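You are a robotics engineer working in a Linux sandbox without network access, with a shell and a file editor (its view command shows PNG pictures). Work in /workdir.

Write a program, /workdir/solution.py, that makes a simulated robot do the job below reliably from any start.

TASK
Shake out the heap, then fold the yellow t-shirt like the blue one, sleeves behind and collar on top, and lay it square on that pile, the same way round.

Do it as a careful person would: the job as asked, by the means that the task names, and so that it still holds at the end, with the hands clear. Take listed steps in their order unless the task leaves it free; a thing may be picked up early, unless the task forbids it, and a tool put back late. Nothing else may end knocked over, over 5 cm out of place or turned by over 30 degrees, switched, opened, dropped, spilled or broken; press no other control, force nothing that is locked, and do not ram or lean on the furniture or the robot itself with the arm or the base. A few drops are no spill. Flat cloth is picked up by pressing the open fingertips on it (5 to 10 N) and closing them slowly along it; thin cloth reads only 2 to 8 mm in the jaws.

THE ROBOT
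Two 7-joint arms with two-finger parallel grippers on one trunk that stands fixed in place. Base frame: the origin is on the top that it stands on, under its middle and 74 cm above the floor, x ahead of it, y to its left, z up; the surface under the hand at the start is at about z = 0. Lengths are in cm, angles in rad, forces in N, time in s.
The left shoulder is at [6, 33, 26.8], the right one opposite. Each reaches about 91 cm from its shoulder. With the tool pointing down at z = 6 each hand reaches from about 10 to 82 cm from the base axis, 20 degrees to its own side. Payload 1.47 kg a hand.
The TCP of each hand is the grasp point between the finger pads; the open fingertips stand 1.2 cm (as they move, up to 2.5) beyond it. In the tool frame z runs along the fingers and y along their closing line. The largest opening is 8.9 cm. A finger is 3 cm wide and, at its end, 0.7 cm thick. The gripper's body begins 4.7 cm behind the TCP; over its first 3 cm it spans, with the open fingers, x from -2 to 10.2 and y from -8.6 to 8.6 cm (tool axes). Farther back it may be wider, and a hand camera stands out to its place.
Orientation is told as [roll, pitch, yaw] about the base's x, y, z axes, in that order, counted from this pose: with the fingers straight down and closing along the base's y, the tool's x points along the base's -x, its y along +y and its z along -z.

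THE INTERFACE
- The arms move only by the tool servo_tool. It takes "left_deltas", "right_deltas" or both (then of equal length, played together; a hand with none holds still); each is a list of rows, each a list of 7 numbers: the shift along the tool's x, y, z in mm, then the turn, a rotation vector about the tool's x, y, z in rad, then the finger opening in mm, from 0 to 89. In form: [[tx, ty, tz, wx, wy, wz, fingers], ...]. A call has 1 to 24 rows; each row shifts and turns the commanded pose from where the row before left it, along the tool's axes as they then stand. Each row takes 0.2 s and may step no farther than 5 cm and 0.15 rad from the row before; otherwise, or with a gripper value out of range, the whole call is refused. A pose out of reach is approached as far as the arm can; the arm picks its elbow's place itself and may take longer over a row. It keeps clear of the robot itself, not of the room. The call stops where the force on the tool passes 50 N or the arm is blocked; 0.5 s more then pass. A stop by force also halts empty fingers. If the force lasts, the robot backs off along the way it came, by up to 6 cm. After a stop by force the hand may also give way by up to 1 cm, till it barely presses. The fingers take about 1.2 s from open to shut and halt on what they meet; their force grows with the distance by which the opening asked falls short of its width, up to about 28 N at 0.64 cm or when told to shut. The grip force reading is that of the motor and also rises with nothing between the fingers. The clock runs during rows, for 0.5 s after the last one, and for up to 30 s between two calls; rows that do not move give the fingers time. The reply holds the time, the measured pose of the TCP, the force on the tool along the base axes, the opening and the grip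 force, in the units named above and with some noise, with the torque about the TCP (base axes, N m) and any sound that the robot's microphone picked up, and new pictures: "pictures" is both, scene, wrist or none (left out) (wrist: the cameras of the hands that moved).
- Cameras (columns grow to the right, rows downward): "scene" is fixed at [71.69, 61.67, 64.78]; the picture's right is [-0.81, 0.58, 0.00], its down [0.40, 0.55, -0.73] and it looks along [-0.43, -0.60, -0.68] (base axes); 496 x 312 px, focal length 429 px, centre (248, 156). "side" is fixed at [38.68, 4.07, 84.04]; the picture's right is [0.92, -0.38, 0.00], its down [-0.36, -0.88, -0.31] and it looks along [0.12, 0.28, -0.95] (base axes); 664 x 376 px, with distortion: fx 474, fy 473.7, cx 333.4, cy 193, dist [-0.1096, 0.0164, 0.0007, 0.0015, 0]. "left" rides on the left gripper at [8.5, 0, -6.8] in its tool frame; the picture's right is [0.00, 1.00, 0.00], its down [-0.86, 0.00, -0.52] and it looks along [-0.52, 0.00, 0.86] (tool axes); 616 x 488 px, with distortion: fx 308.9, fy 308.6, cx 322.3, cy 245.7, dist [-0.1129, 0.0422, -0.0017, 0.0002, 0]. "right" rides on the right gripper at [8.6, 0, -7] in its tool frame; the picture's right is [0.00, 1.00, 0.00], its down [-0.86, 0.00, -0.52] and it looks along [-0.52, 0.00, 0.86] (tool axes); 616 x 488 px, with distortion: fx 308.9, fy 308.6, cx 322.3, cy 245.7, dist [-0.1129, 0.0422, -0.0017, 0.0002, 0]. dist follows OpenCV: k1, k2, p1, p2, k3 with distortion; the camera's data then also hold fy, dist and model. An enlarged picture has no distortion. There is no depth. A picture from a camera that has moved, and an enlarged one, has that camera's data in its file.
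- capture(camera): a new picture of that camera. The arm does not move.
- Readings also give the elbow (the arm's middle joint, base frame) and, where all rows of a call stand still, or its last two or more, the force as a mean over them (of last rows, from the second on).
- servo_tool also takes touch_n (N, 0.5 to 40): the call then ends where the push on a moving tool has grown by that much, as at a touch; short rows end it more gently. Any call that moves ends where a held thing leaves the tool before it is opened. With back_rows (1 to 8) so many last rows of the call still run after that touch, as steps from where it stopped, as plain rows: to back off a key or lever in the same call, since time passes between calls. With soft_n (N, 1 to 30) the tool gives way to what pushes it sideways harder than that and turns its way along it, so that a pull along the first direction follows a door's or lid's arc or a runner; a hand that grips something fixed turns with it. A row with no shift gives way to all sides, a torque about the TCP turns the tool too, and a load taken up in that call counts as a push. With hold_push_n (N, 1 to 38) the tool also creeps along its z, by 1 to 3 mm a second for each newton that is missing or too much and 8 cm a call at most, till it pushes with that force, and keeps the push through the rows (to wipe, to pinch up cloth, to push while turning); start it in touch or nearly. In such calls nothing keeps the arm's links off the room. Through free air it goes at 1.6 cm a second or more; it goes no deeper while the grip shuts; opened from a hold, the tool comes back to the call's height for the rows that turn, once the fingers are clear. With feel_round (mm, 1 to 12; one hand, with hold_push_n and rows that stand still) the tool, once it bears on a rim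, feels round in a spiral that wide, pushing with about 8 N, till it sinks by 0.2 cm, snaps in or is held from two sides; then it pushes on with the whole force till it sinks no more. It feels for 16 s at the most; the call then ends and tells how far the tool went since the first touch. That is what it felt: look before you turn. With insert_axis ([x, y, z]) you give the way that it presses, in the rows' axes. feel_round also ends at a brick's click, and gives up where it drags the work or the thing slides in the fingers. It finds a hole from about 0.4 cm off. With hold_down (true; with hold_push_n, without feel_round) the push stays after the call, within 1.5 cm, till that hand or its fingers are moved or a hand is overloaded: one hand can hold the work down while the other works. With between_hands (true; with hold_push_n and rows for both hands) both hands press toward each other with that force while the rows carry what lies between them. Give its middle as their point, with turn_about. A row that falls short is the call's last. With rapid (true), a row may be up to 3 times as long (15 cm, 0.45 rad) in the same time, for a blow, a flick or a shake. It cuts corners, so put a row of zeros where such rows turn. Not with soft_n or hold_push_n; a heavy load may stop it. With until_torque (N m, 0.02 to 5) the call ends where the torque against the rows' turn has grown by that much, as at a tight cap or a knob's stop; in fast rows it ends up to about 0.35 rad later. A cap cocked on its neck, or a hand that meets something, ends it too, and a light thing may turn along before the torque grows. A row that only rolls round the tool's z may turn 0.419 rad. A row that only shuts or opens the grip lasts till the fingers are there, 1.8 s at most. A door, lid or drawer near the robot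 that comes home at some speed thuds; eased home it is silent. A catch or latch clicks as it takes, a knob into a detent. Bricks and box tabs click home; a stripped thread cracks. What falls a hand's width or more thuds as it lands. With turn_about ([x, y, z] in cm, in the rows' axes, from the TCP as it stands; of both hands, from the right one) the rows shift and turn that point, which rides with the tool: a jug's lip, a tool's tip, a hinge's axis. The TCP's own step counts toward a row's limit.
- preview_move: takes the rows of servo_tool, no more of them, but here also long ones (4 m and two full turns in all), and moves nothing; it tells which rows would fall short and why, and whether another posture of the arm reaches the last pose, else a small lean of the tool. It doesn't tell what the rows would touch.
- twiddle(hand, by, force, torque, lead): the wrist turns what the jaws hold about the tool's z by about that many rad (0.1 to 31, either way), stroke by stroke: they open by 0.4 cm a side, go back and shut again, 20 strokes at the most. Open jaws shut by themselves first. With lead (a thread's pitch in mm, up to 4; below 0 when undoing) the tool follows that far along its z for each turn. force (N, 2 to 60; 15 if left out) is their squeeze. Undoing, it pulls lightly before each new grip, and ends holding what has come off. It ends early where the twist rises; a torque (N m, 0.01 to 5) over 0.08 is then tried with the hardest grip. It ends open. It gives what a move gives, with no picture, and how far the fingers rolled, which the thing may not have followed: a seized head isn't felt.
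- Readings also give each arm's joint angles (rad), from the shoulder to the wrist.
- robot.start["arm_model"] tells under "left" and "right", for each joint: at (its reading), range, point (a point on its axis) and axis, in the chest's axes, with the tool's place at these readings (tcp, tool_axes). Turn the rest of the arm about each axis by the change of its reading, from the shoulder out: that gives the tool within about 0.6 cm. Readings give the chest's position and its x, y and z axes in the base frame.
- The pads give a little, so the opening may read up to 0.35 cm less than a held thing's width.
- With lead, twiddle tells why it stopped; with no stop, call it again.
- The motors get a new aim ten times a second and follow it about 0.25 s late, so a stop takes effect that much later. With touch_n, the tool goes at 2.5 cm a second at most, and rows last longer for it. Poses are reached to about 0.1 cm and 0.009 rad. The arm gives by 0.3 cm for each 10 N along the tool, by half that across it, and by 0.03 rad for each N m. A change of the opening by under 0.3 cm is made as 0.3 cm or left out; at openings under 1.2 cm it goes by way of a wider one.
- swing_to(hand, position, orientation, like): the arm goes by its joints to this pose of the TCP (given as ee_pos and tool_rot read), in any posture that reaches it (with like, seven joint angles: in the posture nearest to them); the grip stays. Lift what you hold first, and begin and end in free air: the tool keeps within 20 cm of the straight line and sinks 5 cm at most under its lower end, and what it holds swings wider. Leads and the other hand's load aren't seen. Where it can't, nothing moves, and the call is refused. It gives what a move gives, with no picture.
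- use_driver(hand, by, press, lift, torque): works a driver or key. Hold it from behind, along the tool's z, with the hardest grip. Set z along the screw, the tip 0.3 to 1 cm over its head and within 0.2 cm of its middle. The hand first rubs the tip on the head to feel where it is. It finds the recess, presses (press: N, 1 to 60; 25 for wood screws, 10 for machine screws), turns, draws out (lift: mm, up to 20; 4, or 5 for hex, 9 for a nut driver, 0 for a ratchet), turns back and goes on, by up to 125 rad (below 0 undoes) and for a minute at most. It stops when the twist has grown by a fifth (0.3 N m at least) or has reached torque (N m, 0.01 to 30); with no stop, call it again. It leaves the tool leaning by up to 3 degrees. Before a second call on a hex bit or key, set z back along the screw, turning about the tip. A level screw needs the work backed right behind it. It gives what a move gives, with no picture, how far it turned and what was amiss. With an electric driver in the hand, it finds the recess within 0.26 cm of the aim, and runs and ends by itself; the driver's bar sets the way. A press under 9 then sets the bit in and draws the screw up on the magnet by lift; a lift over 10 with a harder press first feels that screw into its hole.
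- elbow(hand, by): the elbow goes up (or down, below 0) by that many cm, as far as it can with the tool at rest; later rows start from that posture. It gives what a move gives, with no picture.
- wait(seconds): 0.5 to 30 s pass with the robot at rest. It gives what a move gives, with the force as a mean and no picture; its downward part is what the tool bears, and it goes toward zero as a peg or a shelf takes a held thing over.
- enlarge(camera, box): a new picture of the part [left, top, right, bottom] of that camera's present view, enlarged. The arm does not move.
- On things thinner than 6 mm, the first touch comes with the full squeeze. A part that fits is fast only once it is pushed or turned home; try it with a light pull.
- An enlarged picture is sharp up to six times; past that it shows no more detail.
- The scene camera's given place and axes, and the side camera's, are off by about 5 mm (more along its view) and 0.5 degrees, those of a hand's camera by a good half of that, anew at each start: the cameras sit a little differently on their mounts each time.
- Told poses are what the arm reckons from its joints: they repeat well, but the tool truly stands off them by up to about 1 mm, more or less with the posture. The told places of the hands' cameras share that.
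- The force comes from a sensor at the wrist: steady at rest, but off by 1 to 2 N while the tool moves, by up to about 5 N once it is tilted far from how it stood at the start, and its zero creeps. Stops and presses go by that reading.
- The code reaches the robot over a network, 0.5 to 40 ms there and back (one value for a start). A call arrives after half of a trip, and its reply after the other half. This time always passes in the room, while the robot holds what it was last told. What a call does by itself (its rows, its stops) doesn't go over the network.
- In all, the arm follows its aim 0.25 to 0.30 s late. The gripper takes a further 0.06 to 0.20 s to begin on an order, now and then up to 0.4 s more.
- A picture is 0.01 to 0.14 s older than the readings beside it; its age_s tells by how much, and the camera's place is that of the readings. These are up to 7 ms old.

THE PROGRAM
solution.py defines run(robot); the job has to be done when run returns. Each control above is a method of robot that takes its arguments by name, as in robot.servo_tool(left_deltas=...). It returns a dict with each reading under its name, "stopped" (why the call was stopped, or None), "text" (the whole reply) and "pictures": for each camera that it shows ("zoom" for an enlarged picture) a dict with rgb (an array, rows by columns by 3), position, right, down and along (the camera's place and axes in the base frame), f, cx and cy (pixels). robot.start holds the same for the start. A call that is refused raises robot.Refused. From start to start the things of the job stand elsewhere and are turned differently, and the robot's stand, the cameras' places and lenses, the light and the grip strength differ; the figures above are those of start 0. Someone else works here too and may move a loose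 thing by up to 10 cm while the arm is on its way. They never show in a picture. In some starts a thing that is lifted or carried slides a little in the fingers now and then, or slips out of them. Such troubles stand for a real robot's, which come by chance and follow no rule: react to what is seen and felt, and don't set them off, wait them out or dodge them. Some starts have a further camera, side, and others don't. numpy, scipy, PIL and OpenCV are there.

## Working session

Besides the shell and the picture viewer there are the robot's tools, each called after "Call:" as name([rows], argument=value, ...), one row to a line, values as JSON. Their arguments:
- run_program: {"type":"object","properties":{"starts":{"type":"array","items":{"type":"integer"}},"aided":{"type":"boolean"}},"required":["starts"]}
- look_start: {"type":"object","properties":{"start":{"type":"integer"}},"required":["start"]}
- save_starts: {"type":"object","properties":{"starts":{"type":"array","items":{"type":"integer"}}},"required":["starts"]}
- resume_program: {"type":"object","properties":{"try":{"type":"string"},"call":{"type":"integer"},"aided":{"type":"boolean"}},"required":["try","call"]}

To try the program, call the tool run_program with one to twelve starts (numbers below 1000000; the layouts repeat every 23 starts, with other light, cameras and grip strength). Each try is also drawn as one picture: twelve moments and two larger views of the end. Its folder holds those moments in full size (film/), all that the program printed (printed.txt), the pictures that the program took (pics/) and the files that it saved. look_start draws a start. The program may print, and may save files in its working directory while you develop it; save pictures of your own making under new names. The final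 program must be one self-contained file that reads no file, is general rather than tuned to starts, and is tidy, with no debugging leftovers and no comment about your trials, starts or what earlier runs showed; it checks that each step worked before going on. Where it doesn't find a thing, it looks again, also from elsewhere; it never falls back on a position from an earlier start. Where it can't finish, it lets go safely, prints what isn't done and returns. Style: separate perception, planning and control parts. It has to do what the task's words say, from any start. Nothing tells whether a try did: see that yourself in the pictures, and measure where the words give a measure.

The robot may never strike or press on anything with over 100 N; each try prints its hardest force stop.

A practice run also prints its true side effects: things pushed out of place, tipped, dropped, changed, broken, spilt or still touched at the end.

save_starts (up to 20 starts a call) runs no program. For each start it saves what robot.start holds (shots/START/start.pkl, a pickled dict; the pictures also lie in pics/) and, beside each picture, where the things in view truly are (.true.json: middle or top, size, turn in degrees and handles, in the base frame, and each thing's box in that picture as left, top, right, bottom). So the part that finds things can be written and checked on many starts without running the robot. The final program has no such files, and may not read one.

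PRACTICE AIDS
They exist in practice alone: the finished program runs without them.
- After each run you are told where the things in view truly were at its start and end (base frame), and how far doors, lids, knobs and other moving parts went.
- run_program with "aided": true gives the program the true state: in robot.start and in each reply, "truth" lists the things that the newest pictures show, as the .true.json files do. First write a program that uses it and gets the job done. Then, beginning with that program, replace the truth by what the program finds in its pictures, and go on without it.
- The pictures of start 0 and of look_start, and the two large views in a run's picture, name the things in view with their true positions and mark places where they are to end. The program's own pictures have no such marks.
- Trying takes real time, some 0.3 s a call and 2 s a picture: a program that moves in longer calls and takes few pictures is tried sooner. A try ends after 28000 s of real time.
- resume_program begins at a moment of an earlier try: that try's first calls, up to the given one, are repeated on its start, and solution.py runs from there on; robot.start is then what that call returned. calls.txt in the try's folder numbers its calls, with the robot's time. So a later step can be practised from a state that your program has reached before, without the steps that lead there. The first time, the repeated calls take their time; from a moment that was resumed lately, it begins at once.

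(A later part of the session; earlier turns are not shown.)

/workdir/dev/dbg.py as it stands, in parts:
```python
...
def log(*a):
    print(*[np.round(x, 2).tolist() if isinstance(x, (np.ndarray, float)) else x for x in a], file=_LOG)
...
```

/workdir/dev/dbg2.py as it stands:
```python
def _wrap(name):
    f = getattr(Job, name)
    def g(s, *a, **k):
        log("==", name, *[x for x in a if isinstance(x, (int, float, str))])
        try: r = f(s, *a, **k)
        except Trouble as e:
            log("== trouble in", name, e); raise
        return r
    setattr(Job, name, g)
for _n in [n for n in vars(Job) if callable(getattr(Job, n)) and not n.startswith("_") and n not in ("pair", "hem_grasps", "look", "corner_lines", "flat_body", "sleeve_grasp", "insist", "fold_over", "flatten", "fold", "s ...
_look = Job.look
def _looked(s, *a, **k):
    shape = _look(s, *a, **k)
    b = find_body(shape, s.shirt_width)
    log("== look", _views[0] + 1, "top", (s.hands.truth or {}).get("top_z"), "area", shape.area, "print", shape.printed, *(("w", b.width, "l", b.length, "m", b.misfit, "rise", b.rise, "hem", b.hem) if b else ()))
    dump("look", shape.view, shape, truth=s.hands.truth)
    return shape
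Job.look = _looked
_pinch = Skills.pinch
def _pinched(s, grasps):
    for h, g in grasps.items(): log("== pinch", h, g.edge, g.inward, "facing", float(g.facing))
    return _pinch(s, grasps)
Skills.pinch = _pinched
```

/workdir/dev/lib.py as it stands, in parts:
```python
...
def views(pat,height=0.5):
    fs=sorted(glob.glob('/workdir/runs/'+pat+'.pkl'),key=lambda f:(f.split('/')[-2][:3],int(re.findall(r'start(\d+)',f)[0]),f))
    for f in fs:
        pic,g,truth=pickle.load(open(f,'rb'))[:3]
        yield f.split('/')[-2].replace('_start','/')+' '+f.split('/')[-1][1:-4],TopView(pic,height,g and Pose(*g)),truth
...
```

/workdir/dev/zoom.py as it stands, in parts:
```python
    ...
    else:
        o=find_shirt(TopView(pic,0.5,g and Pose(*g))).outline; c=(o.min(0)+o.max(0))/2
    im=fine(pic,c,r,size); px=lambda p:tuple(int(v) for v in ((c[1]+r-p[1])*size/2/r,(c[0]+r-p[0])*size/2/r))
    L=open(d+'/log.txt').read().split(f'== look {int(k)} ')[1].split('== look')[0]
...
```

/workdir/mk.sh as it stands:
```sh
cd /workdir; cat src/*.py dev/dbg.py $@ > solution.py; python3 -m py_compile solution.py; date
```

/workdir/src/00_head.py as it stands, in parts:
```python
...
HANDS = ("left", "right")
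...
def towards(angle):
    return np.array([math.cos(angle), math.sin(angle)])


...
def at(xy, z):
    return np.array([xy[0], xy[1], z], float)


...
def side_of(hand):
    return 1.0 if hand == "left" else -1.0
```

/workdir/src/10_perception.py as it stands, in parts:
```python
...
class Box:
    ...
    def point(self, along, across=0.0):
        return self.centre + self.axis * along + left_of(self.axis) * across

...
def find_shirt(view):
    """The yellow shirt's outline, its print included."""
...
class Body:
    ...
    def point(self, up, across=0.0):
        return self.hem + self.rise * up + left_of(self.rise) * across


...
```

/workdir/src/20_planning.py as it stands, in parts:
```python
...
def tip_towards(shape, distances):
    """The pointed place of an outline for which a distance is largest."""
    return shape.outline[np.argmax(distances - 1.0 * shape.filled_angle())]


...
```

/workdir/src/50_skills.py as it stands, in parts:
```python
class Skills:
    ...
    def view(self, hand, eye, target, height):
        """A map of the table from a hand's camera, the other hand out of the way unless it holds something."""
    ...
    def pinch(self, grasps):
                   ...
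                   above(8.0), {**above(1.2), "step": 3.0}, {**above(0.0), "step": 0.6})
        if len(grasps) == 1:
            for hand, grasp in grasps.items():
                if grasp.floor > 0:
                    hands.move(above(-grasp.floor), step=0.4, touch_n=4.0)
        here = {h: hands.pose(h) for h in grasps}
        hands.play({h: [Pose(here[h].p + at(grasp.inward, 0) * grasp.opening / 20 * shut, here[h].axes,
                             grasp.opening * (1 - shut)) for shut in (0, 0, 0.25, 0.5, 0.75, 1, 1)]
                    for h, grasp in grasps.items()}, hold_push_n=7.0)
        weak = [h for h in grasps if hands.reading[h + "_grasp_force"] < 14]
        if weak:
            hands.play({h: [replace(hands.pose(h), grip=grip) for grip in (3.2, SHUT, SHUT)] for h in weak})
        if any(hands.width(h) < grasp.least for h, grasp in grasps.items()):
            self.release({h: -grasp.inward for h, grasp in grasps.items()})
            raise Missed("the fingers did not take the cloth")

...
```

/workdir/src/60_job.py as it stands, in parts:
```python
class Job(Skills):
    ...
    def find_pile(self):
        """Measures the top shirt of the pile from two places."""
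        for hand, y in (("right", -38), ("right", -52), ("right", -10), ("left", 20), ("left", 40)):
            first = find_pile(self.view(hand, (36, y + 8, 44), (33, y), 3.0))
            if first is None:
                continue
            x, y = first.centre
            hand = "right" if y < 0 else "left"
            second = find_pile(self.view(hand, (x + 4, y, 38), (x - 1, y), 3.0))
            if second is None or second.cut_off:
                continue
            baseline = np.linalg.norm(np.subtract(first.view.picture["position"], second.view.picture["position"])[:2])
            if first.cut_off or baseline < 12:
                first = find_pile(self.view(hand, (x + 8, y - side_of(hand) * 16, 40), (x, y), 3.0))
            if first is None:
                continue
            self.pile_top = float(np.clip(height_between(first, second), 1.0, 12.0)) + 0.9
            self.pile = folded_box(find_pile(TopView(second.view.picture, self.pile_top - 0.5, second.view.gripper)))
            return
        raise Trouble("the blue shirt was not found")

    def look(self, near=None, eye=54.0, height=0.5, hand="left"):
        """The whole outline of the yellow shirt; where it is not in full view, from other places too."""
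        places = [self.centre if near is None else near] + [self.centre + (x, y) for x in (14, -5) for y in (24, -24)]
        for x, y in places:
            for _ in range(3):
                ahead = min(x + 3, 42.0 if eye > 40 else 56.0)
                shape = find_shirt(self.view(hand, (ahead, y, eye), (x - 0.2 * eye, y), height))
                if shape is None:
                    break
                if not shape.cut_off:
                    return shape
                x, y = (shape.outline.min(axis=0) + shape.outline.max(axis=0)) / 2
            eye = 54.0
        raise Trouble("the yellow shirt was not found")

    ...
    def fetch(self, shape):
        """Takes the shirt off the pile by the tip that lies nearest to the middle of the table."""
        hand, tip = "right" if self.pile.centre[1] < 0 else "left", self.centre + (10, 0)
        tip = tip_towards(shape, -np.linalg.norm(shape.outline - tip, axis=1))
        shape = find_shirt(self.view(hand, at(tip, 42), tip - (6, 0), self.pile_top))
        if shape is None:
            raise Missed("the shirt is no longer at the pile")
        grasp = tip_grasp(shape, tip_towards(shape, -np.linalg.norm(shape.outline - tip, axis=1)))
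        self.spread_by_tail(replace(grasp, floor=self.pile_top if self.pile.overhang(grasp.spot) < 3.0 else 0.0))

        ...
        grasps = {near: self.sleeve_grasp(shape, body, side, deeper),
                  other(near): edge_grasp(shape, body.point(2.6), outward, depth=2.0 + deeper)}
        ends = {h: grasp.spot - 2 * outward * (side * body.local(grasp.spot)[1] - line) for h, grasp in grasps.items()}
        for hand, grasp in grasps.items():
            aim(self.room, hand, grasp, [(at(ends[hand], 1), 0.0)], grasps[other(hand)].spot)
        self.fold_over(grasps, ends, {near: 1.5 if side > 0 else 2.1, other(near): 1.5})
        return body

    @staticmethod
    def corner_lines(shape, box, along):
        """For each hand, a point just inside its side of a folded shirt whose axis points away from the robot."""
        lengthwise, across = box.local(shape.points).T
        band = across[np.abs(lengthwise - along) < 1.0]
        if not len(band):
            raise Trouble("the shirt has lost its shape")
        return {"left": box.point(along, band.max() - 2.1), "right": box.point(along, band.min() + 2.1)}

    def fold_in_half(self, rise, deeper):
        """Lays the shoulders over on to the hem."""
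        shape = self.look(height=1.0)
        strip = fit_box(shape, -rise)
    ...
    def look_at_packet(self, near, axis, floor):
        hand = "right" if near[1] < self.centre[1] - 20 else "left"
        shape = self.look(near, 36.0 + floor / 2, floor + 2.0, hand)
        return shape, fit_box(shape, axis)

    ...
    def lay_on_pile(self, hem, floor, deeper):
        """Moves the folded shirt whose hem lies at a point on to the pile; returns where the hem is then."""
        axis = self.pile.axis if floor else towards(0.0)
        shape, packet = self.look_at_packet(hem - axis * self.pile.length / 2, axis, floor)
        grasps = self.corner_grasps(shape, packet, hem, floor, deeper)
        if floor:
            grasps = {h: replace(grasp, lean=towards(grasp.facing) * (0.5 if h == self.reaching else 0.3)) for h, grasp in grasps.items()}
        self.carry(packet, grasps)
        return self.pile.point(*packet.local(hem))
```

```bash
cd /workdir; python3 - <<'E'
p='src/60_job.py'; s=open(p).read()
s=s.replace("towards(grasp.facing) * (0.5 if h == self.reaching else 0.3))","towards(grasp.facing) * (0.55 if h == self.reaching else 0.35))")
open(p,'w').write(s)
E
sh mk.sh dev/dbg2.py dev/e9.py; for s in 0 1 2; do SEQ=heap,T,flat$([ $s != 2 ] && echo ,flat),side1,strip,packet,done,done python3 dev/mock.py $s 2>&1 | tail -12 | cut -c1-200; grep -E "^==|final|TROUBLE" /tmp/mock_start$s/log.txt | grep -v pinch | cut -c1-150 | tail -14; done
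```

```text
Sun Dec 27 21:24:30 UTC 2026
call 47 arms right [26.6  7.4 11. ] 0.3
call 53 arms right [55.7 -1.4 10.9] 0.0
call 54 arms right [55.7 -1.4 11. ] 0.0
call 69 arms right [57.1 -6.2 10.9] -0.5
call 70 arms right [57.1 -6.2  2.9] -0.5
call 71 arms right [52.6 -6.2  7. ] -0.3
call 72 arms right [ 30.6 -48.4  26.1] -1.6
call 73 arms right [ 19.5 -54.   24.7] -2.9
call 74 arms right [ 32.7 -54.    8.4] -3.0
call 75 arms right [ 33.2 -54.    9.1] -3.0
call 76 arms right [ 37.1 -51.7  16. ] -0.7
done calls 95 t 195
== fold_in_half 0.0
== look 6 top None area 719.72 print 0.0 w 40.9 l 17.41 m 3.24 rise [-0.0, -1.0] hem [37.36, 8.8]
== find_pile
== lay_on_pile 0.0 0.0
== look_at_packet 0.0
== look 7 top None area 336.6 print 0.0 w 19.8 l 16.54 m 4.68 rise [-0.01, -1.0] hem [48.76, 8.17]
== corner_grasps 0.0 0.0
== carry
== look_at_packet 4.31
== look 8 top None area 251.08 print 23.24 w 17.6 l 14.2 m 6.21 rise [0.0, -1.0] hem [27.98, -41.41]
final laid [0.4, 0.0] 0.0 17.6 14.2 oh 0.0 mis 2.0 collar 0.6 ['it differs in size', 'its front is not on top'] [38, 3, 0] None
== look_at_packet 4.31
== look 9 top None area 251.08 print 23.24 w 17.6 l 14.2 m 6.21 rise [0.0, -1.0] hem [27.98, -41.41]
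final patted [0.4, 0.0] 0.0 17.6 14.2 oh 0.0 mis 2.0 collar 0.6 ['it differs in size', 'its front is not on top'] [38, 3, 0] None
call 74 arms right [ 32.7 -54.    8.4] -3.0
call 75 arms right [ 33.2 -54.    9.1] -3.0
call 76 arms right [ 37.1 -51.7  16. ] -1.3
call 80 arms right [ 35.5 -55.1  18.2] -0.4
call 81 arms right [ 35.5 -52.8   8.5] -5.5
call 82 arms right [ 35.5 -52.8   7.7] -5.5
call 83 arms right [ 32.1 -52.8   9.4] -5.5
call 84 arms right [ 20.7 -52.8  23.1] -4.7
call 85 arms right [ 32.3 -52.8   8.4] -5.4
call 86 arms right [ 32.8 -52.8   9.1] -5.4
call 87 arms right [ 36.7 -50.6  16. ] -2.9
done calls 88 t 192
== look 7 top None area 336.6 print 0.0 w 19.8 l 16.54 m 4.68 rise [-0.01, -1.0] hem [48.76, 8.17]
== corner_grasps 0.0 0.0
== carry
== look_at_packet 4.31
== look 8 top None area 251.08 print 23.24 w 17.6 l 14.2 m 6.21 rise [0.0, -1.0] hem [27.98, -41.41]
final laid [0.4, 0.0] 0.0 17.6 14.2 oh 0.0 mis 2.0 collar 0.6 ['it differs in size', 'its front is not on top'] [38, 3, 0] None
== lay_on_pile 4.31 0.0
== look_at_packet 4.31
== look 9 top None area 248.12 print 21.96 w 17.41 l 14.04 m 6.38 rise [0.02, -1.0] hem [27.69, -41.47]
== corner_grasps 4.31 0.0
== carry
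== look_at_packet 4.31
== look 10 top None area 251.08 print 23.24 w 17.6 l 14.2 m 6.21 rise [0.0, -1.0] hem [27.98, -41.41]
final relaid [0.4, 0.0] 0.0 17.6 14.2 oh 0.0 mis 2.0 collar 0.6 ['it differs in size', 'its front is not on top'] [38, 3, 0] None
call 114 left reach [ 24.8 -44.   44.1] [ 0.28 -0.   -0.96] 15.7 [ 1.45  0.93 -0.19  0.3  -0.07  1.79  1.28]
call 114 left pole [ 24.8 -44.   44.1] [10.2  6.8 40.2]
call 114 arms right [ 31.1 -38.1  28.4] -3.4
call 120 right high [36.1  8.4 62.1] [27.7 -9.6 80.3]
call 129 left reach [ 29.1 -24.1  44.9] [ 0.29 -0.   -0.96] 1.5 [ 1.33  0.75 -0.07  0.35 -0.25  1.94  1.18]
call 129 arms right [ 31.  -38.   28.2] -5.8
call 129 left pole [ 26.  -40.1  44.9] [10.6  7.2 41. ]
call 131 left reach [ 24.8 -44.   44.1] [ 0.28 -0.   -0.96] 15.7 [ 1.45  0.93 -0.19  0.3  -0.07  1.79  1.28]
call 131 left pole [ 24.8 -44.   44.1] [10.2  6.8 40.2]
call 131 arms right [ 31.1 -38.1  28.4] -3.4
call 137 right high [36.1  8.4 62.1] [27.7 -9.6 80.3]
done calls 143 t 310
== trouble in spread_by_tail the shirt's end was not found
== trouble in fetch the shirt's end was not found
== let_go
== set_down
== look 12 top None area 356.88 print 32.8 w 20.8 l 16.8 m 3.98 rise [-0.0, -1.0] hem [27.6, -40.0]
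== touches_pile
== fetch
== spread_by_tail
== trail right
== trouble in spread_by_tail the shirt's end was not found
== trouble in fetch the shirt's end was not found
== let_go
== set_down
TROUBLE the shirt does not lie flat
```

```bash
cd /workdir; python3 - <<'E'
p='src/60_job.py'; s=open(p).read()
s=s.replace('def look(self, near=None, eye=54.0, height=0.5, hand="left"):','def look(self, near=None, eye=54.0, height=0.5):')
s=s.replace('''                shape = find_shirt(self.view(hand, (ahead, y, eye), (x - 0.2 * eye, y), height))''','''                shape = find_shirt(self.view(self.looker(y), (ahead, y, eye), (x - 0.2 * eye, y), height))''')
s=s.replace('''    def look(self, near''','''    @staticmethod
    def looker(y):
        return "right" if y < -15 else "left"

    def look(self, near''')
s=s.replace('''            hand = "right" if y < 0 else "left"
''','''            hand = self.looker(y)
''')
s=s.replace('''        for hand, y in (("right", -38), ("right", -52), ("right", -10), ("left", 20), ("left", 40)):
            first = find_pile(self.view(hand, (36, y + 8, 44), (33, y), 3.0))''','''        for y in (-38, -52, -16, 16, 40):
            first = find_pile(self.view(self.looker(y), (36, y + 8, 44), (33, y), 3.0))''')
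s=s.replace('''        hand = "right" if near[1] < self.centre[1] - 20 else "left"
        shape = self.look(near, 36.0 + floor / 2, floor + 2.0, hand)''','''        shape = self.look(near, 36.0 + floor / 2, floor + 2.0)''')
s=s.replace('''        hand, tip = "right" if self.pile.centre[1] < 0 else "left", self.centre + (10, 0)
        tip = tip_towards(shape, -np.linalg.norm(shape.outline - tip, axis=1))
        shape = find_shirt(self.view(hand, at(tip, 42)''','''        tip = tip_towards(shape, -np.linalg.norm(shape.outline - self.centre - (10, 0), axis=1))
        shape = find_shirt(self.view(self.looker(tip[1]), at(tip, 42)''')
s=s.replace('''        return {"left": box.point(along, band.max() - 2.1), "right": box.point(along, band.min() + 2.1)}''','''        middle, half = (band.max() + band.min()) / 2, max(np.ptp(band) / 2 - 2.1, 6.4)
        return {h: box.point(along, middle + side_of(h) * half) for h in HANDS}''')
open(p,'w').write(s)
p='dev/dbg.py'; s=open(p).read()
s=s.replace('"touches_pile",','"touches_pile", "looker",')
open(p,'w').write(s)
E
sh mk.sh dev/dbg2.py dev/e9.py; for s in 2 3; do SEQ=heap,T,flat$([ $s != 2 ] && echo ,turned,flat,flat),side1,strip,packet,done,tail,T,flat python3 dev/mock.py $s 2>&1 | grep -v "arms" | tail -12 | cut -c1-200; grep -E "^==|final|TROUBLE" /tmp/mock_start$s/log.txt | grep -v "pinch\|look" | cut -c1-100 | tr '\n' ';'; done
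```

```text
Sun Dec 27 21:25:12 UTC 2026
    self.find_pile()
    ~~~~~~~~~~~~~~^^
  File "/workdir/solution.py", line 1395, in g
    try: r = f(s, *a, **k)
             ~^^^^^^^^^^^^
  File "/workdir/solution.py", line 918, in find_pile
    first = find_pile(self.view(self.looker(y), (36, y + 8, 44), (33, y), 3.0))
                                ~~~~~~~~~~~^^^
  File "/workdir/solution.py", line 1395, in g
    try: r = f(s, *a, **k)
             ~^^^^^^^^^^^^
TypeError: Job.looker() takes 1 positional argument but 2 were given
== find_pile;    self.find_pile()
    ~~~~~~~~~~~~~~^^
  File "/workdir/solution.py", line 1395, in g
    try: r = f(s, *a, **k)
             ~^^^^^^^^^^^^
  File "/workdir/solution.py", line 918, in find_pile
    first = find_pile(self.view(self.looker(y), (36, y + 8, 44), (33, y), 3.0))
                                ~~~~~~~~~~~^^^
  File "/workdir/solution.py", line 1395, in g
    try: r = f(s, *a, **k)
             ~^^^^^^^^^^^^
TypeError: Job.looker() takes 1 positional argument but 2 were given
== find_pile;
```

```bash
cd /workdir; python3 - <<'E'
import re
p='dev/dbg2.py'; s=open(p).read()
s=re.sub(r'for _n in \[n for n in vars\(Job\).*', 'for _n in [n for n in vars(Job) if n.startswith(("spread", "draw", "fold_side", "fold_in", "find", "fetch", "trail", "turn", "let_go", "set_down", "lay", "carry", "stack", "unfold", "pat", "smooth"))]: _wrap(_n)', s)
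open(p,'w').write(s)
E
sh mk.sh dev/dbg2.py dev/e9.py; for s in 2 3; do SEQ=heap,T,flat$([ $s != 2 ] && echo ,turned,flat,flat),side1,strip,packet,done,tail,T,flat python3 dev/mock.py $s 2>&1 | grep -v "arms" | tail -12 | cut -c1-200; grep -E "^==|final|TROUBLE" /tmp/mock_start$s/log.txt | grep -v "pinch\|look" | cut -c1-100 | tr '\n' ';'; done
```

```text
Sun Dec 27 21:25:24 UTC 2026
call 86 right high [36.1  8.4 62.1] [27.7 -9.6 80.3]
call 98 right high [36.1  8.4 62.1] [27.7 -9.6 80.3]
done calls 121 t 266
== find_pile;== spread_by_tips;== spread 34.08 53.25;== spread_by_hem;== spread 40.6 29.8;== fold_side 1 0.0;== fold_side -1 0.0;== fold_in_half 0.0;== find_pile;== lay_on_pile 0.0 0.0;== carry;final laid [0.4, 0.0] 0.0 17.6 14.2 oh 0.0 mis 2.0 collar 0.6 ['it differs in size', 'its front is n;== fetch;== spread_by_tail;== trail right;== trouble in spread_by_tail the shirt's end was not found;== trouble in fetch the shirt's end was not found;== let_go;== set_down;== spread_by_tail;== trail right;== spread 34.08 53.25;== spread_by_hem;== spread 40.6 29.8;call 1 left reach [33.8 31.7 33.8] [ 0.  0. -1.] 0.4 [ 0.1  -0.68 -0.03  2.32 -0.02  1.51 -3.05]
done calls 104 t 228
== find_pile;== spread_by_tips;== spread 34.08 53.25;== spread_by_hem;== spread 40.6 29.8;== turn_round;== spread_by_hem;== spread 40.6 29.8;== draw_sleeves_out 0.0;== fold_side 1 0.0;== fold_side -1 0.0;== fold_in_half 0.0;== find_pile;== lay_on_pile 0.0 0.0;== carry;final laid [0.4, 0.0] 0.0 17.6 14.2 oh 0.0 mis 2.0 collar 0.6 ['it differs in size', 'its front is n;
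```

Call:
run_program(starts=[12,13,14,15,16,17,18,19,20,21,22,23], aided=true)

```text
start 12: the program ran to its end; ended at 235 s after 102 calls; force stops 0; side effects: none; picture: runs/015_start12/film.png
truly, at the start (base frame, cm): yellow t-shirt middle [63.8, 24.7, 3.2], its own corners (two of the hem, then the upper outer ends) [[55.9, 23.9, 0.1], [63.1, 25.0, 0.1], [69.1, 15.1, 0.1], [57.9, 32.2, 0.1]], the middle of its top edge [72.2, 22.8, 0.5], 21% lying open
truly, at the end (base frame, cm): yellow t-shirt middle [30.4, -44.7, 5.4], its own corners (two of the hem, then the upper outer ends) [[40.5, -44.5, 4.9], [41.1, -46.0, 5.1], [28.3, -41.9, 6.0], [30.9, -46.9, 6.2]], the middle of its top edge [41.2, -44.2, 5.2], 25% lying open; folded blue t-shirt middle [32.1, -45.0, 3.1], turned -88.0 degrees; folded green t-shirt middle [32.6, -44.8, 1.0], turned -88.0 degrees; checked napkin middle [59.8, -45.4, 2.2], its own corners [[68.6, -39.7, 0.1], [62.5, -50.5, 0.1], [61.9, -53.0, 0.1], [49.1, -33.5, 0.1]], 26% lying open

start 13: the program ran to its end; ended at 238 s after 96 calls; force stops 0; side effects: none; picture: runs/015_start13/film.png
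truly, at the start (base frame, cm): yellow t-shirt middle [56.2, 25.0, 3.2], its own corners (two of the hem, then the upper outer ends) [[48.3, 24.7, 0.1], [55.6, 25.4, 0.1], [61.0, 15.0, 0.1], [50.9, 32.8, 0.1]], the middle of its top edge [64.6, 22.6, 0.5], 21% lying open
truly, at the end (base frame, cm): yellow t-shirt middle [28.3, -41.8, 5.9], its own corners (two of the hem, then the upper outer ends) [[34.8, -38.3, 4.3], [28.6, -33.3, 2.9], [25.3, -45.6, 5.7], [27.7, -41.6, 6.0]], the middle of its top edge [40.1, -42.6, 4.3], 27% lying open; folded blue t-shirt middle [31.2, -43.4, 3.1], turned -93.0 degrees; folded green t-shirt middle [31.4, -43.7, 1.0], turned -94.0 degrees; checked napkin middle [59.8, -45.4, 2.2], its own corners [[68.6, -39.7, 0.1], [62.5, -50.5, 0.1], [61.9, -53.0, 0.1], [49.1, -33.5, 0.1]], 26% lying open

start 14: the program ran to its end; ended at 393 s after 167 calls; force stops 0; side effects: none; picture: runs/015_start14/film.png
truly, at the start (base frame, cm): yellow t-shirt middle [59.1, 36.2, 3.2], its own corners (two of the hem, then the upper outer ends) [[51.7, 39.1, 0.1], [58.6, 36.8, 0.1], [59.5, 25.2, 0.1], [57.3, 45.5, 0.1]], the middle of its top edge [65.8, 30.7, 0.5], 21% lying open
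truly, at the end (base frame, cm): yellow t-shirt middle [35.8, 7.3, 0.5], its own corners (two of the hem, then the upper outer ends) [[57.0, 23.7, 1.8], [58.3, -7.1, 0.6], [24.2, -12.9, 0.8], [22.0, 22.6, 2.4]], the middle of its top edge [15.6, 6.4, 0.3], 91% lying open; checked napkin middle [54.8, -35.4, 2.2], its own corners [[63.7, -29.7, 0.1], [57.5, -40.5, 0.1], [56.9, -43.0, 0.1], [44.1, -23.5, 0.1]], 26% lying open; folded blue t-shirt middle [26.6, -34.0, 3.1], turned -85.0 degrees; folded green t-shirt middle [27.1, -33.6, 1.0], turned -86.0 degrees

start 15: the program ran to its end; ended at 101 s after 41 calls; force stops 0; side effects: child tee is still touched; picture: runs/015_start15/film.png
truly, at the start (base frame, cm): yellow t-shirt middle [60.5, 18.3, 3.2], its own corners (two of the hem, then the upper outer ends) [[52.7, 16.8, 0.1], [59.8, 18.5, 0.1], [66.6, 9.1, 0.1], [54.0, 25.2, 0.1]], the middle of its top edge [69.1, 17.1, 0.5], 21% lying open
truly, at the end (base frame, cm): yellow t-shirt middle [35.8, 0.0, 0.5], its own corners (two of the hem, then the upper outer ends) [[56.9, 14.7, 0.8], [55.8, -15.3, 1.2], [26.9, -21.4, 0.1], [25.2, 22.4, 1.7]], the middle of its top edge [15.7, -0.4, 0.2], 90% lying open; checked napkin middle [54.8, -50.4, 2.2], its own corners [[63.7, -44.6, 0.1], [57.5, -55.5, 0.1], [56.9, -58.0, 0.1], [44.1, -38.5, 0.1]], 26% lying open

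start 16: the program ran to its end; ended at 239 s after 98 calls; force stops 0; side effects: none; picture: runs/015_start16/film.png
truly, at the start (base frame, cm): yellow t-shirt middle [55.8, 25.2, 3.2], its own corners (two of the hem, then the upper outer ends) [[47.9, 24.7, 0.1], [55.1, 25.6, 0.1], [60.9, 15.4, 0.1], [50.2, 32.9, 0.1]], the middle of its top edge [64.2, 23.1, 0.5], 20% lying open
truly, at the end (base frame, cm): yellow t-shirt middle [30.2, -46.5, 5.5], its own corners (two of the hem, then the upper outer ends) [[30.2, -56.0, 1.6], [37.3, -47.1, 4.5], [31.0, -41.2, 4.7], [31.3, -44.2, 4.3]], the middle of its top edge [42.4, -43.0, 4.6], 28% lying open; folded blue t-shirt middle [31.3, -44.8, 3.1], turned -86.0 degrees; folded green t-shirt middle [31.8, -44.4, 1.0], turned -86.0 degrees; checked napkin middle [59.8, -45.4, 2.2], its own corners [[68.7, -39.6, 0.1], [62.5, -50.5, 0.1], [61.9, -53.0, 0.1], [49.1, -33.5, 0.1]], 26% lying open

start 17: the program ran to its end; ended at 250 s after 100 calls; force stops 0; side effects: none; picture: runs/015_start17/film.png
truly, at the start (base frame, cm): yellow t-shirt middle [64.9, 31.2, 3.2], its own corners (two of the hem, then the upper outer ends) [[56.9, 31.3, 0.1], [64.2, 31.6, 0.1], [69.1, 21.0, 0.1], [60.0, 39.3, 0.1]], the middle of its top edge [73.1, 28.3, 0.5], 20% lying open
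truly, at the end (base frame, cm): yellow t-shirt middle [29.4, -44.2, 6.1], its own corners (two of the hem, then the upper outer ends) [[28.5, -54.3, 5.3], [38.6, -45.8, 5.0], [31.5, -42.6, 4.3], [26.3, -38.7, 5.3]], the middle of its top edge [39.8, -41.1, 4.3], 27% lying open; folded blue t-shirt middle [32.2, -43.4, 3.1], turned -89.0 degrees; folded green t-shirt middle [32.6, -43.4, 1.0], turned -90.0 degrees; checked napkin middle [59.8, -45.4, 2.2], its own corners [[68.6, -39.7, 0.1], [62.5, -50.5, 0.1], [61.9, -53.0, 0.1], [49.1, -33.5, 0.1]], 26% lying open

start 18: the program ran to its end; ended at 461 s after 185 calls; force stops 0; side effects: none; picture: runs/015_start18/film.png
truly, at the start (base frame, cm): yellow t-shirt middle [60.6, 26.0, 3.2], its own corners (two of the hem, then the upper outer ends) [[52.7, 26.7, 0.1], [60.0, 26.4, 0.1], [64.0, 15.5, 0.1], [56.4, 34.4, 0.1]], the middle of its top edge [68.6, 22.5, 0.5], 21% lying open
truly, at the end (base frame, cm): yellow t-shirt middle [47.6, -2.0, 0.6], its own corners (two of the hem, then the upper outer ends) [[58.3, 25.2, 1.4], [33.7, 11.8, 0.2], [34.8, -20.8, 0.7], [37.5, -1.7, 1.5]], the middle of its top edge [53.2, -21.4, 0.9], 64% lying open; checked napkin middle [54.8, -50.4, 2.2], its own corners [[63.7, -44.6, 0.1], [57.5, -55.5, 0.1], [56.9, -58.0, 0.1], [44.1, -38.5, 0.1]], 26% lying open; folded blue t-shirt middle [27.6, -50.0, 3.1], turned -95.0 degrees; folded green t-shirt middle [27.9, -50.4, 1.0], turned -95.0 degrees

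start 19: the program ran to its end; ended at 121 s after 47 calls; force stops 1, the hardest at 66 N; side effects: none; picture: runs/015_start19/film.png
truly, at the start (base frame, cm): yellow t-shirt middle [55.7, 32.2, 3.2], its own corners (two of the hem, then the upper outer ends) [[47.8, 32.6, 0.1], [55.1, 32.6, 0.1], [59.5, 21.8, 0.1], [51.1, 40.4, 0.1]], the middle of its top edge [63.8, 29.0, 0.5], 21% lying open
truly, at the end (base frame, cm): yellow t-shirt middle [33.5, -3.8, 0.8], its own corners (two of the hem, then the upper outer ends) [[54.0, -9.9, 1.3], [23.7, -12.4, 1.4], [24.5, -24.7, 1.0], [28.7, 12.6, 2.2]], the middle of its top edge [18.9, -0.5, 0.4], 58% lying open; folded blue t-shirt middle [31.6, -43.8, 3.1], turned -102.0 degrees; folded green t-shirt middle [31.7, -44.4, 1.0], turned -102.0 degrees; checked napkin middle [59.8, -45.4, 2.2], its own corners [[68.7, -39.6, 0.1], [62.5, -50.5, 0.1], [61.9, -53.0, 0.1], [49.1, -33.5, 0.1]], 26% lying open

start 20: the program ran to its end; ended at 227 s after 96 calls; force stops 0; side effects: none; picture: runs/015_start20/film.png
truly, at the start (base frame, cm): yellow t-shirt middle [54.1, 29.6, 3.2], its own corners (two of the hem, then the upper outer ends) [[46.2, 30.5, 0.1], [53.5, 30.1, 0.1], [57.3, 19.1, 0.1], [49.9, 38.1, 0.1]], the middle of its top edge [62.0, 26.0, 0.5], 21% lying open
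truly, at the end (base frame, cm): yellow t-shirt middle [31.5, -45.8, 5.4], its own corners (two of the hem, then the upper outer ends) [[41.3, -43.6, 5.4], [37.7, -48.7, 5.4], [29.8, -43.6, 6.4], [31.3, -45.7, 4.7]], the middle of its top edge [42.9, -44.8, 4.6], 26% lying open; folded blue t-shirt middle [32.5, -45.0, 3.1], turned -89.0 degrees; folded green t-shirt middle [32.9, -44.9, 1.0], turned -90.0 degrees; checked napkin middle [59.8, -45.4, 2.2], its own corners [[68.6, -39.7, 0.1], [62.5, -50.5, 0.1], [61.9, -53.0, 0.1], [49.1, -33.5, 0.1]], 26% lying open

start 21: the program ran to its end; ended at 233 s after 92 calls; force stops 0; side effects: none; picture: runs/015_start21/film.png
truly, at the start (base frame, cm): yellow t-shirt middle [59.0, 26.4, 3.2], its own corners (two of the hem, then the upper outer ends) [[51.1, 27.0, 0.1], [58.4, 26.8, 0.1], [62.5, 15.9, 0.1], [54.7, 34.8, 0.1]], the middle of its top edge [67.0, 22.9, 0.5], 20% lying open
truly, at the end (base frame, cm): yellow t-shirt middle [29.7, -52.3, 5.2], its own corners (two of the hem, then the upper outer ends) [[39.7, -51.5, 2.9], [38.0, -55.6, 1.9], [32.3, -46.5, 5.6], [27.9, -55.4, 5.0]], the middle of its top edge [39.4, -52.2, 2.9], 24% lying open; folded blue t-shirt middle [25.9, -48.9, 3.1], turned -105.0 degrees; folded green t-shirt middle [26.1, -49.2, 1.0], turned -106.0 degrees; checked napkin middle [54.8, -50.4, 2.2], its own corners [[63.6, -44.7, 0.1], [57.5, -55.5, 0.1], [56.9, -58.0, 0.1], [44.1, -38.5, 0.1]], 26% lying open

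start 22: the program ran to its end; ended at 405 s after 157 calls; force stops 0; side effects: none; picture: runs/015_start22/film.png
truly, at the start (base frame, cm): yellow t-shirt middle [66.1, 27.8, 3.2], its own corners (two of the hem, then the upper outer ends) [[58.2, 28.4, 0.1], [65.5, 28.2, 0.1], [69.7, 17.3, 0.1], [61.7, 36.1, 0.1]], the middle of its top edge [74.1, 24.4, 0.5], 21% lying open
truly, at the end (base frame, cm): yellow t-shirt middle [37.2, -1.0, 0.4], its own corners (two of the hem, then the upper outer ends) [[59.3, 16.2, 0.9], [59.0, -14.2, 0.5], [30.9, -20.5, 0.1], [24.4, 21.0, 0.5]], the middle of its top edge [17.2, -2.6, 0.2], 94% lying open; checked napkin middle [59.8, -45.4, 2.2], its own corners [[68.6, -39.7, 0.1], [62.5, -50.5, 0.1], [61.9, -53.0, 0.1], [49.1, -33.5, 0.1]], 26% lying open; folded blue t-shirt middle [33.1, -44.6, 3.1], turned -96.0 degrees; folded green t-shirt middle [33.3, -45.0, 1.0], turned -96.0 degrees

start 23: the program ran to its end; ended at 200 s after 81 calls; force stops 0; side effects: none; picture: runs/015_start23/film.png
truly, at the start (base frame, cm): yellow t-shirt middle [55.0, 26.9, 3.2], its own corners (two of the hem, then the upper outer ends) [[47.2, 27.6, 0.1], [54.4, 27.3, 0.1], [58.4, 16.3, 0.1], [50.8, 35.3, 0.1]], the middle of its top edge [63.0, 23.3, 0.5], 20% lying open
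truly, at the end (base frame, cm): yellow t-shirt middle [26.0, -49.6, 5.7], its own corners (two of the hem, then the upper outer ends) [[34.6, -50.5, 4.6], [34.3, -52.2, 4.5], [28.8, -44.2, 6.2], [21.3, -47.9, 5.0]], the middle of its top edge [37.4, -49.9, 4.3], 24% lying open; folded blue t-shirt middle [26.9, -49.3, 3.1], turned -99.0 degrees; folded green t-shirt middle [27.1, -50.0, 1.0], turned -100.0 degrees; checked napkin middle [54.8, -50.4, 2.2], its own corners [[63.6, -44.7, 0.1], [57.5, -55.5, 0.1], [56.9, -58.0, 0.1], [44.1, -38.5, 0.1]], 26% lying open
```

```bash
cd /workdir; cat > dev/brief.py <<'E'
"""python3 dev/brief.py RUN [starts] : short story of each try"""
import sys,glob,re
run=sys.argv[1]; ds=sorted(glob.glob(f'/workdir/runs/{run}_start*'),key=lambda d:int(re.findall(r'start(\d+)',d)[0]))
if len(sys.argv)>2: ds=[d for d in ds if re.findall(r'start(\d+)',d)[0] in sys.argv[2].split(',')]
for d in ds:
    out=[]
    for l in open(d+'/log.txt'):
        l=l.rstrip()
        if l.startswith('== look'): out.append('v'+l.split()[2])
        elif l.startswith('== pinch') or l.startswith('== spread ') or l.startswith('== carry') or l.startswith('== find_pile') or l.startswith('== trail'): pass
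        elif l.startswith('== trouble'):
            t='!'+l.split(' ',4)[4][:70]
            if not out or out[-1]!=t: out.append(t)
        elif l.startswith('== '): out.append(l[3:].replace('spread_by_','').replace(' 0.0','').replace('draw_sleeves_out','sleeves').replace('fold_','').replace('lay_on_pile','lay'))
        elif l.startswith(('final','TROUBLE','REFUSED','check')): out.append('\n    '+l[:230]+'\n   ')
        elif 'hold_push' in l and out and out[-1].startswith(('lay','in_half')): out.append('w'+'/'.join(re.findall(r' w (\S+) g',l)))
        elif 'would meet' in l: out.append('MEET')
    print(d.split('start')[1]+':',' '.join(out))
E
python3 dev/brief.py 015
```

```text
12: v1 tips v2 hem v3 sleeves side 1 v4 side -1 v5 in_half v6 lay v7 v8 
    final laid [-0.39, 0.38] -0.01 20.36 16.93 oh 0.54 mis 0.58 collar 0.6 [] [30.5, -44.7, 5.6] 8.4
    v9 
    final patted [-0.52, 0.36] -0.02 20.39 16.96 oh 0.55 mis 0.74 collar 0.4 [] [30.4, -44.7, 5.4] 7.3
   
13: v1 tips v2 hem v3 sleeves side 1 v4 side -1 v5 in_half v6 lay v7 v8 
    final laid [-0.99, 0.49] -0.04 21.15 18.16 oh 1.03 mis 1.38 collar 0.6 [] [29.2, -42.6, 5.4] 7.9
    lay 4.02 v9 v10 
    final relaid [-0.9, 0.41] -0.05 20.92 19.43 oh 1.22 mis 1.92 collar 1.4 [] [28.3, -41.8, 5.9] 10.2
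   
14: v1 tips !the fingers did not take the cloth let_go v2 tips v3 hem v4 side 1 v5 side -1 v6 in_half v7 lay v8 v9 
    final laid [-1.02, -0.47] 0.01 20.44 16.06 oh 0.45 mis 1.17 collar 0.2 [] [24.4, -34.5, 5.5] 8.4
    v10 fetch tail v11 apex tail v12 apex tips v13 hem 
    TROUBLE the shirt does not lie flat
   
15: v1 tips v2 hem v3 turn_round !a place is out of reach 
    TROUBLE a place is out of reach
   
16: v1 tips v2 hem v3 sleeves side 1 v4 side -1 v5 in_half v6 lay v7 v8 
    final laid [0.56, -0.7] 0.16 22.5 17.45 oh 1.7 mis 2.64 collar -0.2 ['something sticks out', 'it is not square'] [30.4, -46.5, 5.9] 10.2
    v9 
    final patted [0.8, -0.79] 0.15 22.39 17.5 oh 1.42 mis 2.63 collar -0.2 ['something sticks out', 'it is not square'] [30.2, -46.5, 5.5] 8.3
   
17: v1 tips v2 hem v3 side 1 v4 side -1 v5 in_half v6 lay v7 !the fingers did not take the cloth lay 0.7 v8 v9 
    final laid [-0.85, 0.28] -0.03 21.07 19.36 oh 0.69 mis 1.64 collar 2.4 [] [30.2, -43.2, 5.6] 8.5
    lay 4.3 v10 v11 
    final relaid [-1.24, 0.43] 0.03 20.19 20.48 oh 0.88 mis 2.3 collar 1.6 ['it differs in size', 'it is not square'] [29.4, -44.2, 6.1] 9.5
   
18: v1 tips v2 hem v3 sleeves side 1 v4 side -1 v5 in_half v6 lay v7 v8 
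    final laid [0.82, -0.77] 0.06 21.4 16.0 oh 0.77 mis 1.91 collar 1.0 [] [27.2, -50.4, 5.5] 8.1
    v9 fetch tail v10 apex tail v11 apex tail v12 apex tail 
    TROUBLE the shirt does not lie flat
   
19: v1 tips v2 hem v3 turn_round v4 hem !stopped in row 3 (left hand): the force on the tool passed its limit a 
    TROUBLE stopped in row 3 (left hand): the force on the tool passed its limit at 66 N (the readings are from after the stop) (hand on the other arm); the commanded pose is now the measured one
   
20: v1 tips v2 hem v3 side 1 v4 side -1 v5 in_half v6 !the fingers did not take the cloth in_half 0.7 v7 lay v8 v9 
    final laid [0.26, -1.07] 0.03 20.42 17.77 oh 0.81 mis 1.85 collar 0.8 [] [31.6, -45.8, 5.6] 8.1
    v10 
    final patted [0.12, -1.01] 0.04 20.23 17.36 oh 0.82 mis 1.63 collar 0.4 [] [31.5, -45.8, 5.4] 7.5
   
21: v1 tips v2 hem v3 sleeves side 1 v4 side -1 v5 in_half v6 lay v7 MEET v8 
    final laid [4.9, -2.08] 0.21 19.2 16.52 oh 1.78 mis 7.6 collar -0.2 ['something sticks out'] [29.7, -52.3, 5.2] 8.5
    lay 4.13 v9 !the cloth is out of reach 
    TROUBLE the cloth is out of reach
   
22: v1 tips v2 hem v3 sleeves side 1 v4 MEET side -1 v5 in_half v6 lay v7 v8 
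    final laid [0.88, -0.1] 0.01 22.43 17.37 oh 0.47 mis 1.71 collar 0.2 [] [32.5, -44.6, 5.5] 7.8
    v9 fetch tail v10 apex tail v11 apex tips v12 hem 
    TROUBLE the shirt does not lie flat
   
23: v1 tips v2 hem v3 side 1 v4 side -1 v5 in_half v6 lay v7 v8 
    final laid [0.64, -0.51] 0.08 21.31 16.25 oh 0.39 mis 1.76 collar 0.6 [] [26.0, -49.6, 5.7] 8.5
   
```

```bash
cd /workdir; sed -i 's/im=fine(pic,c,r,size);/im=fine(pic,c,r,size,6.0 if c[1]<-25 else 1.5 if r<20 else 0.5);/; s/o=find_shirt(TopView(pic,0.5,/o=find_shirt(TopView(pic,2.0,/' dev/zoom.py; python3 dev/zoom.py 320 15.5 015/12/7 015/12/8 015/12/9 015/13/7 015/13/8 015/14/8 015/14/9 015/16/7 015/16/8 015/16/9 015/17/7 015/17/9 015/18/7 015/18/8 015/20/8 015/20/9 015/20/10 015/21/7 015/21/8 015/13/10 015/22/7 015/22/8 015/23/7 015/23/8 015/17/11
```

```text
(no output)
```

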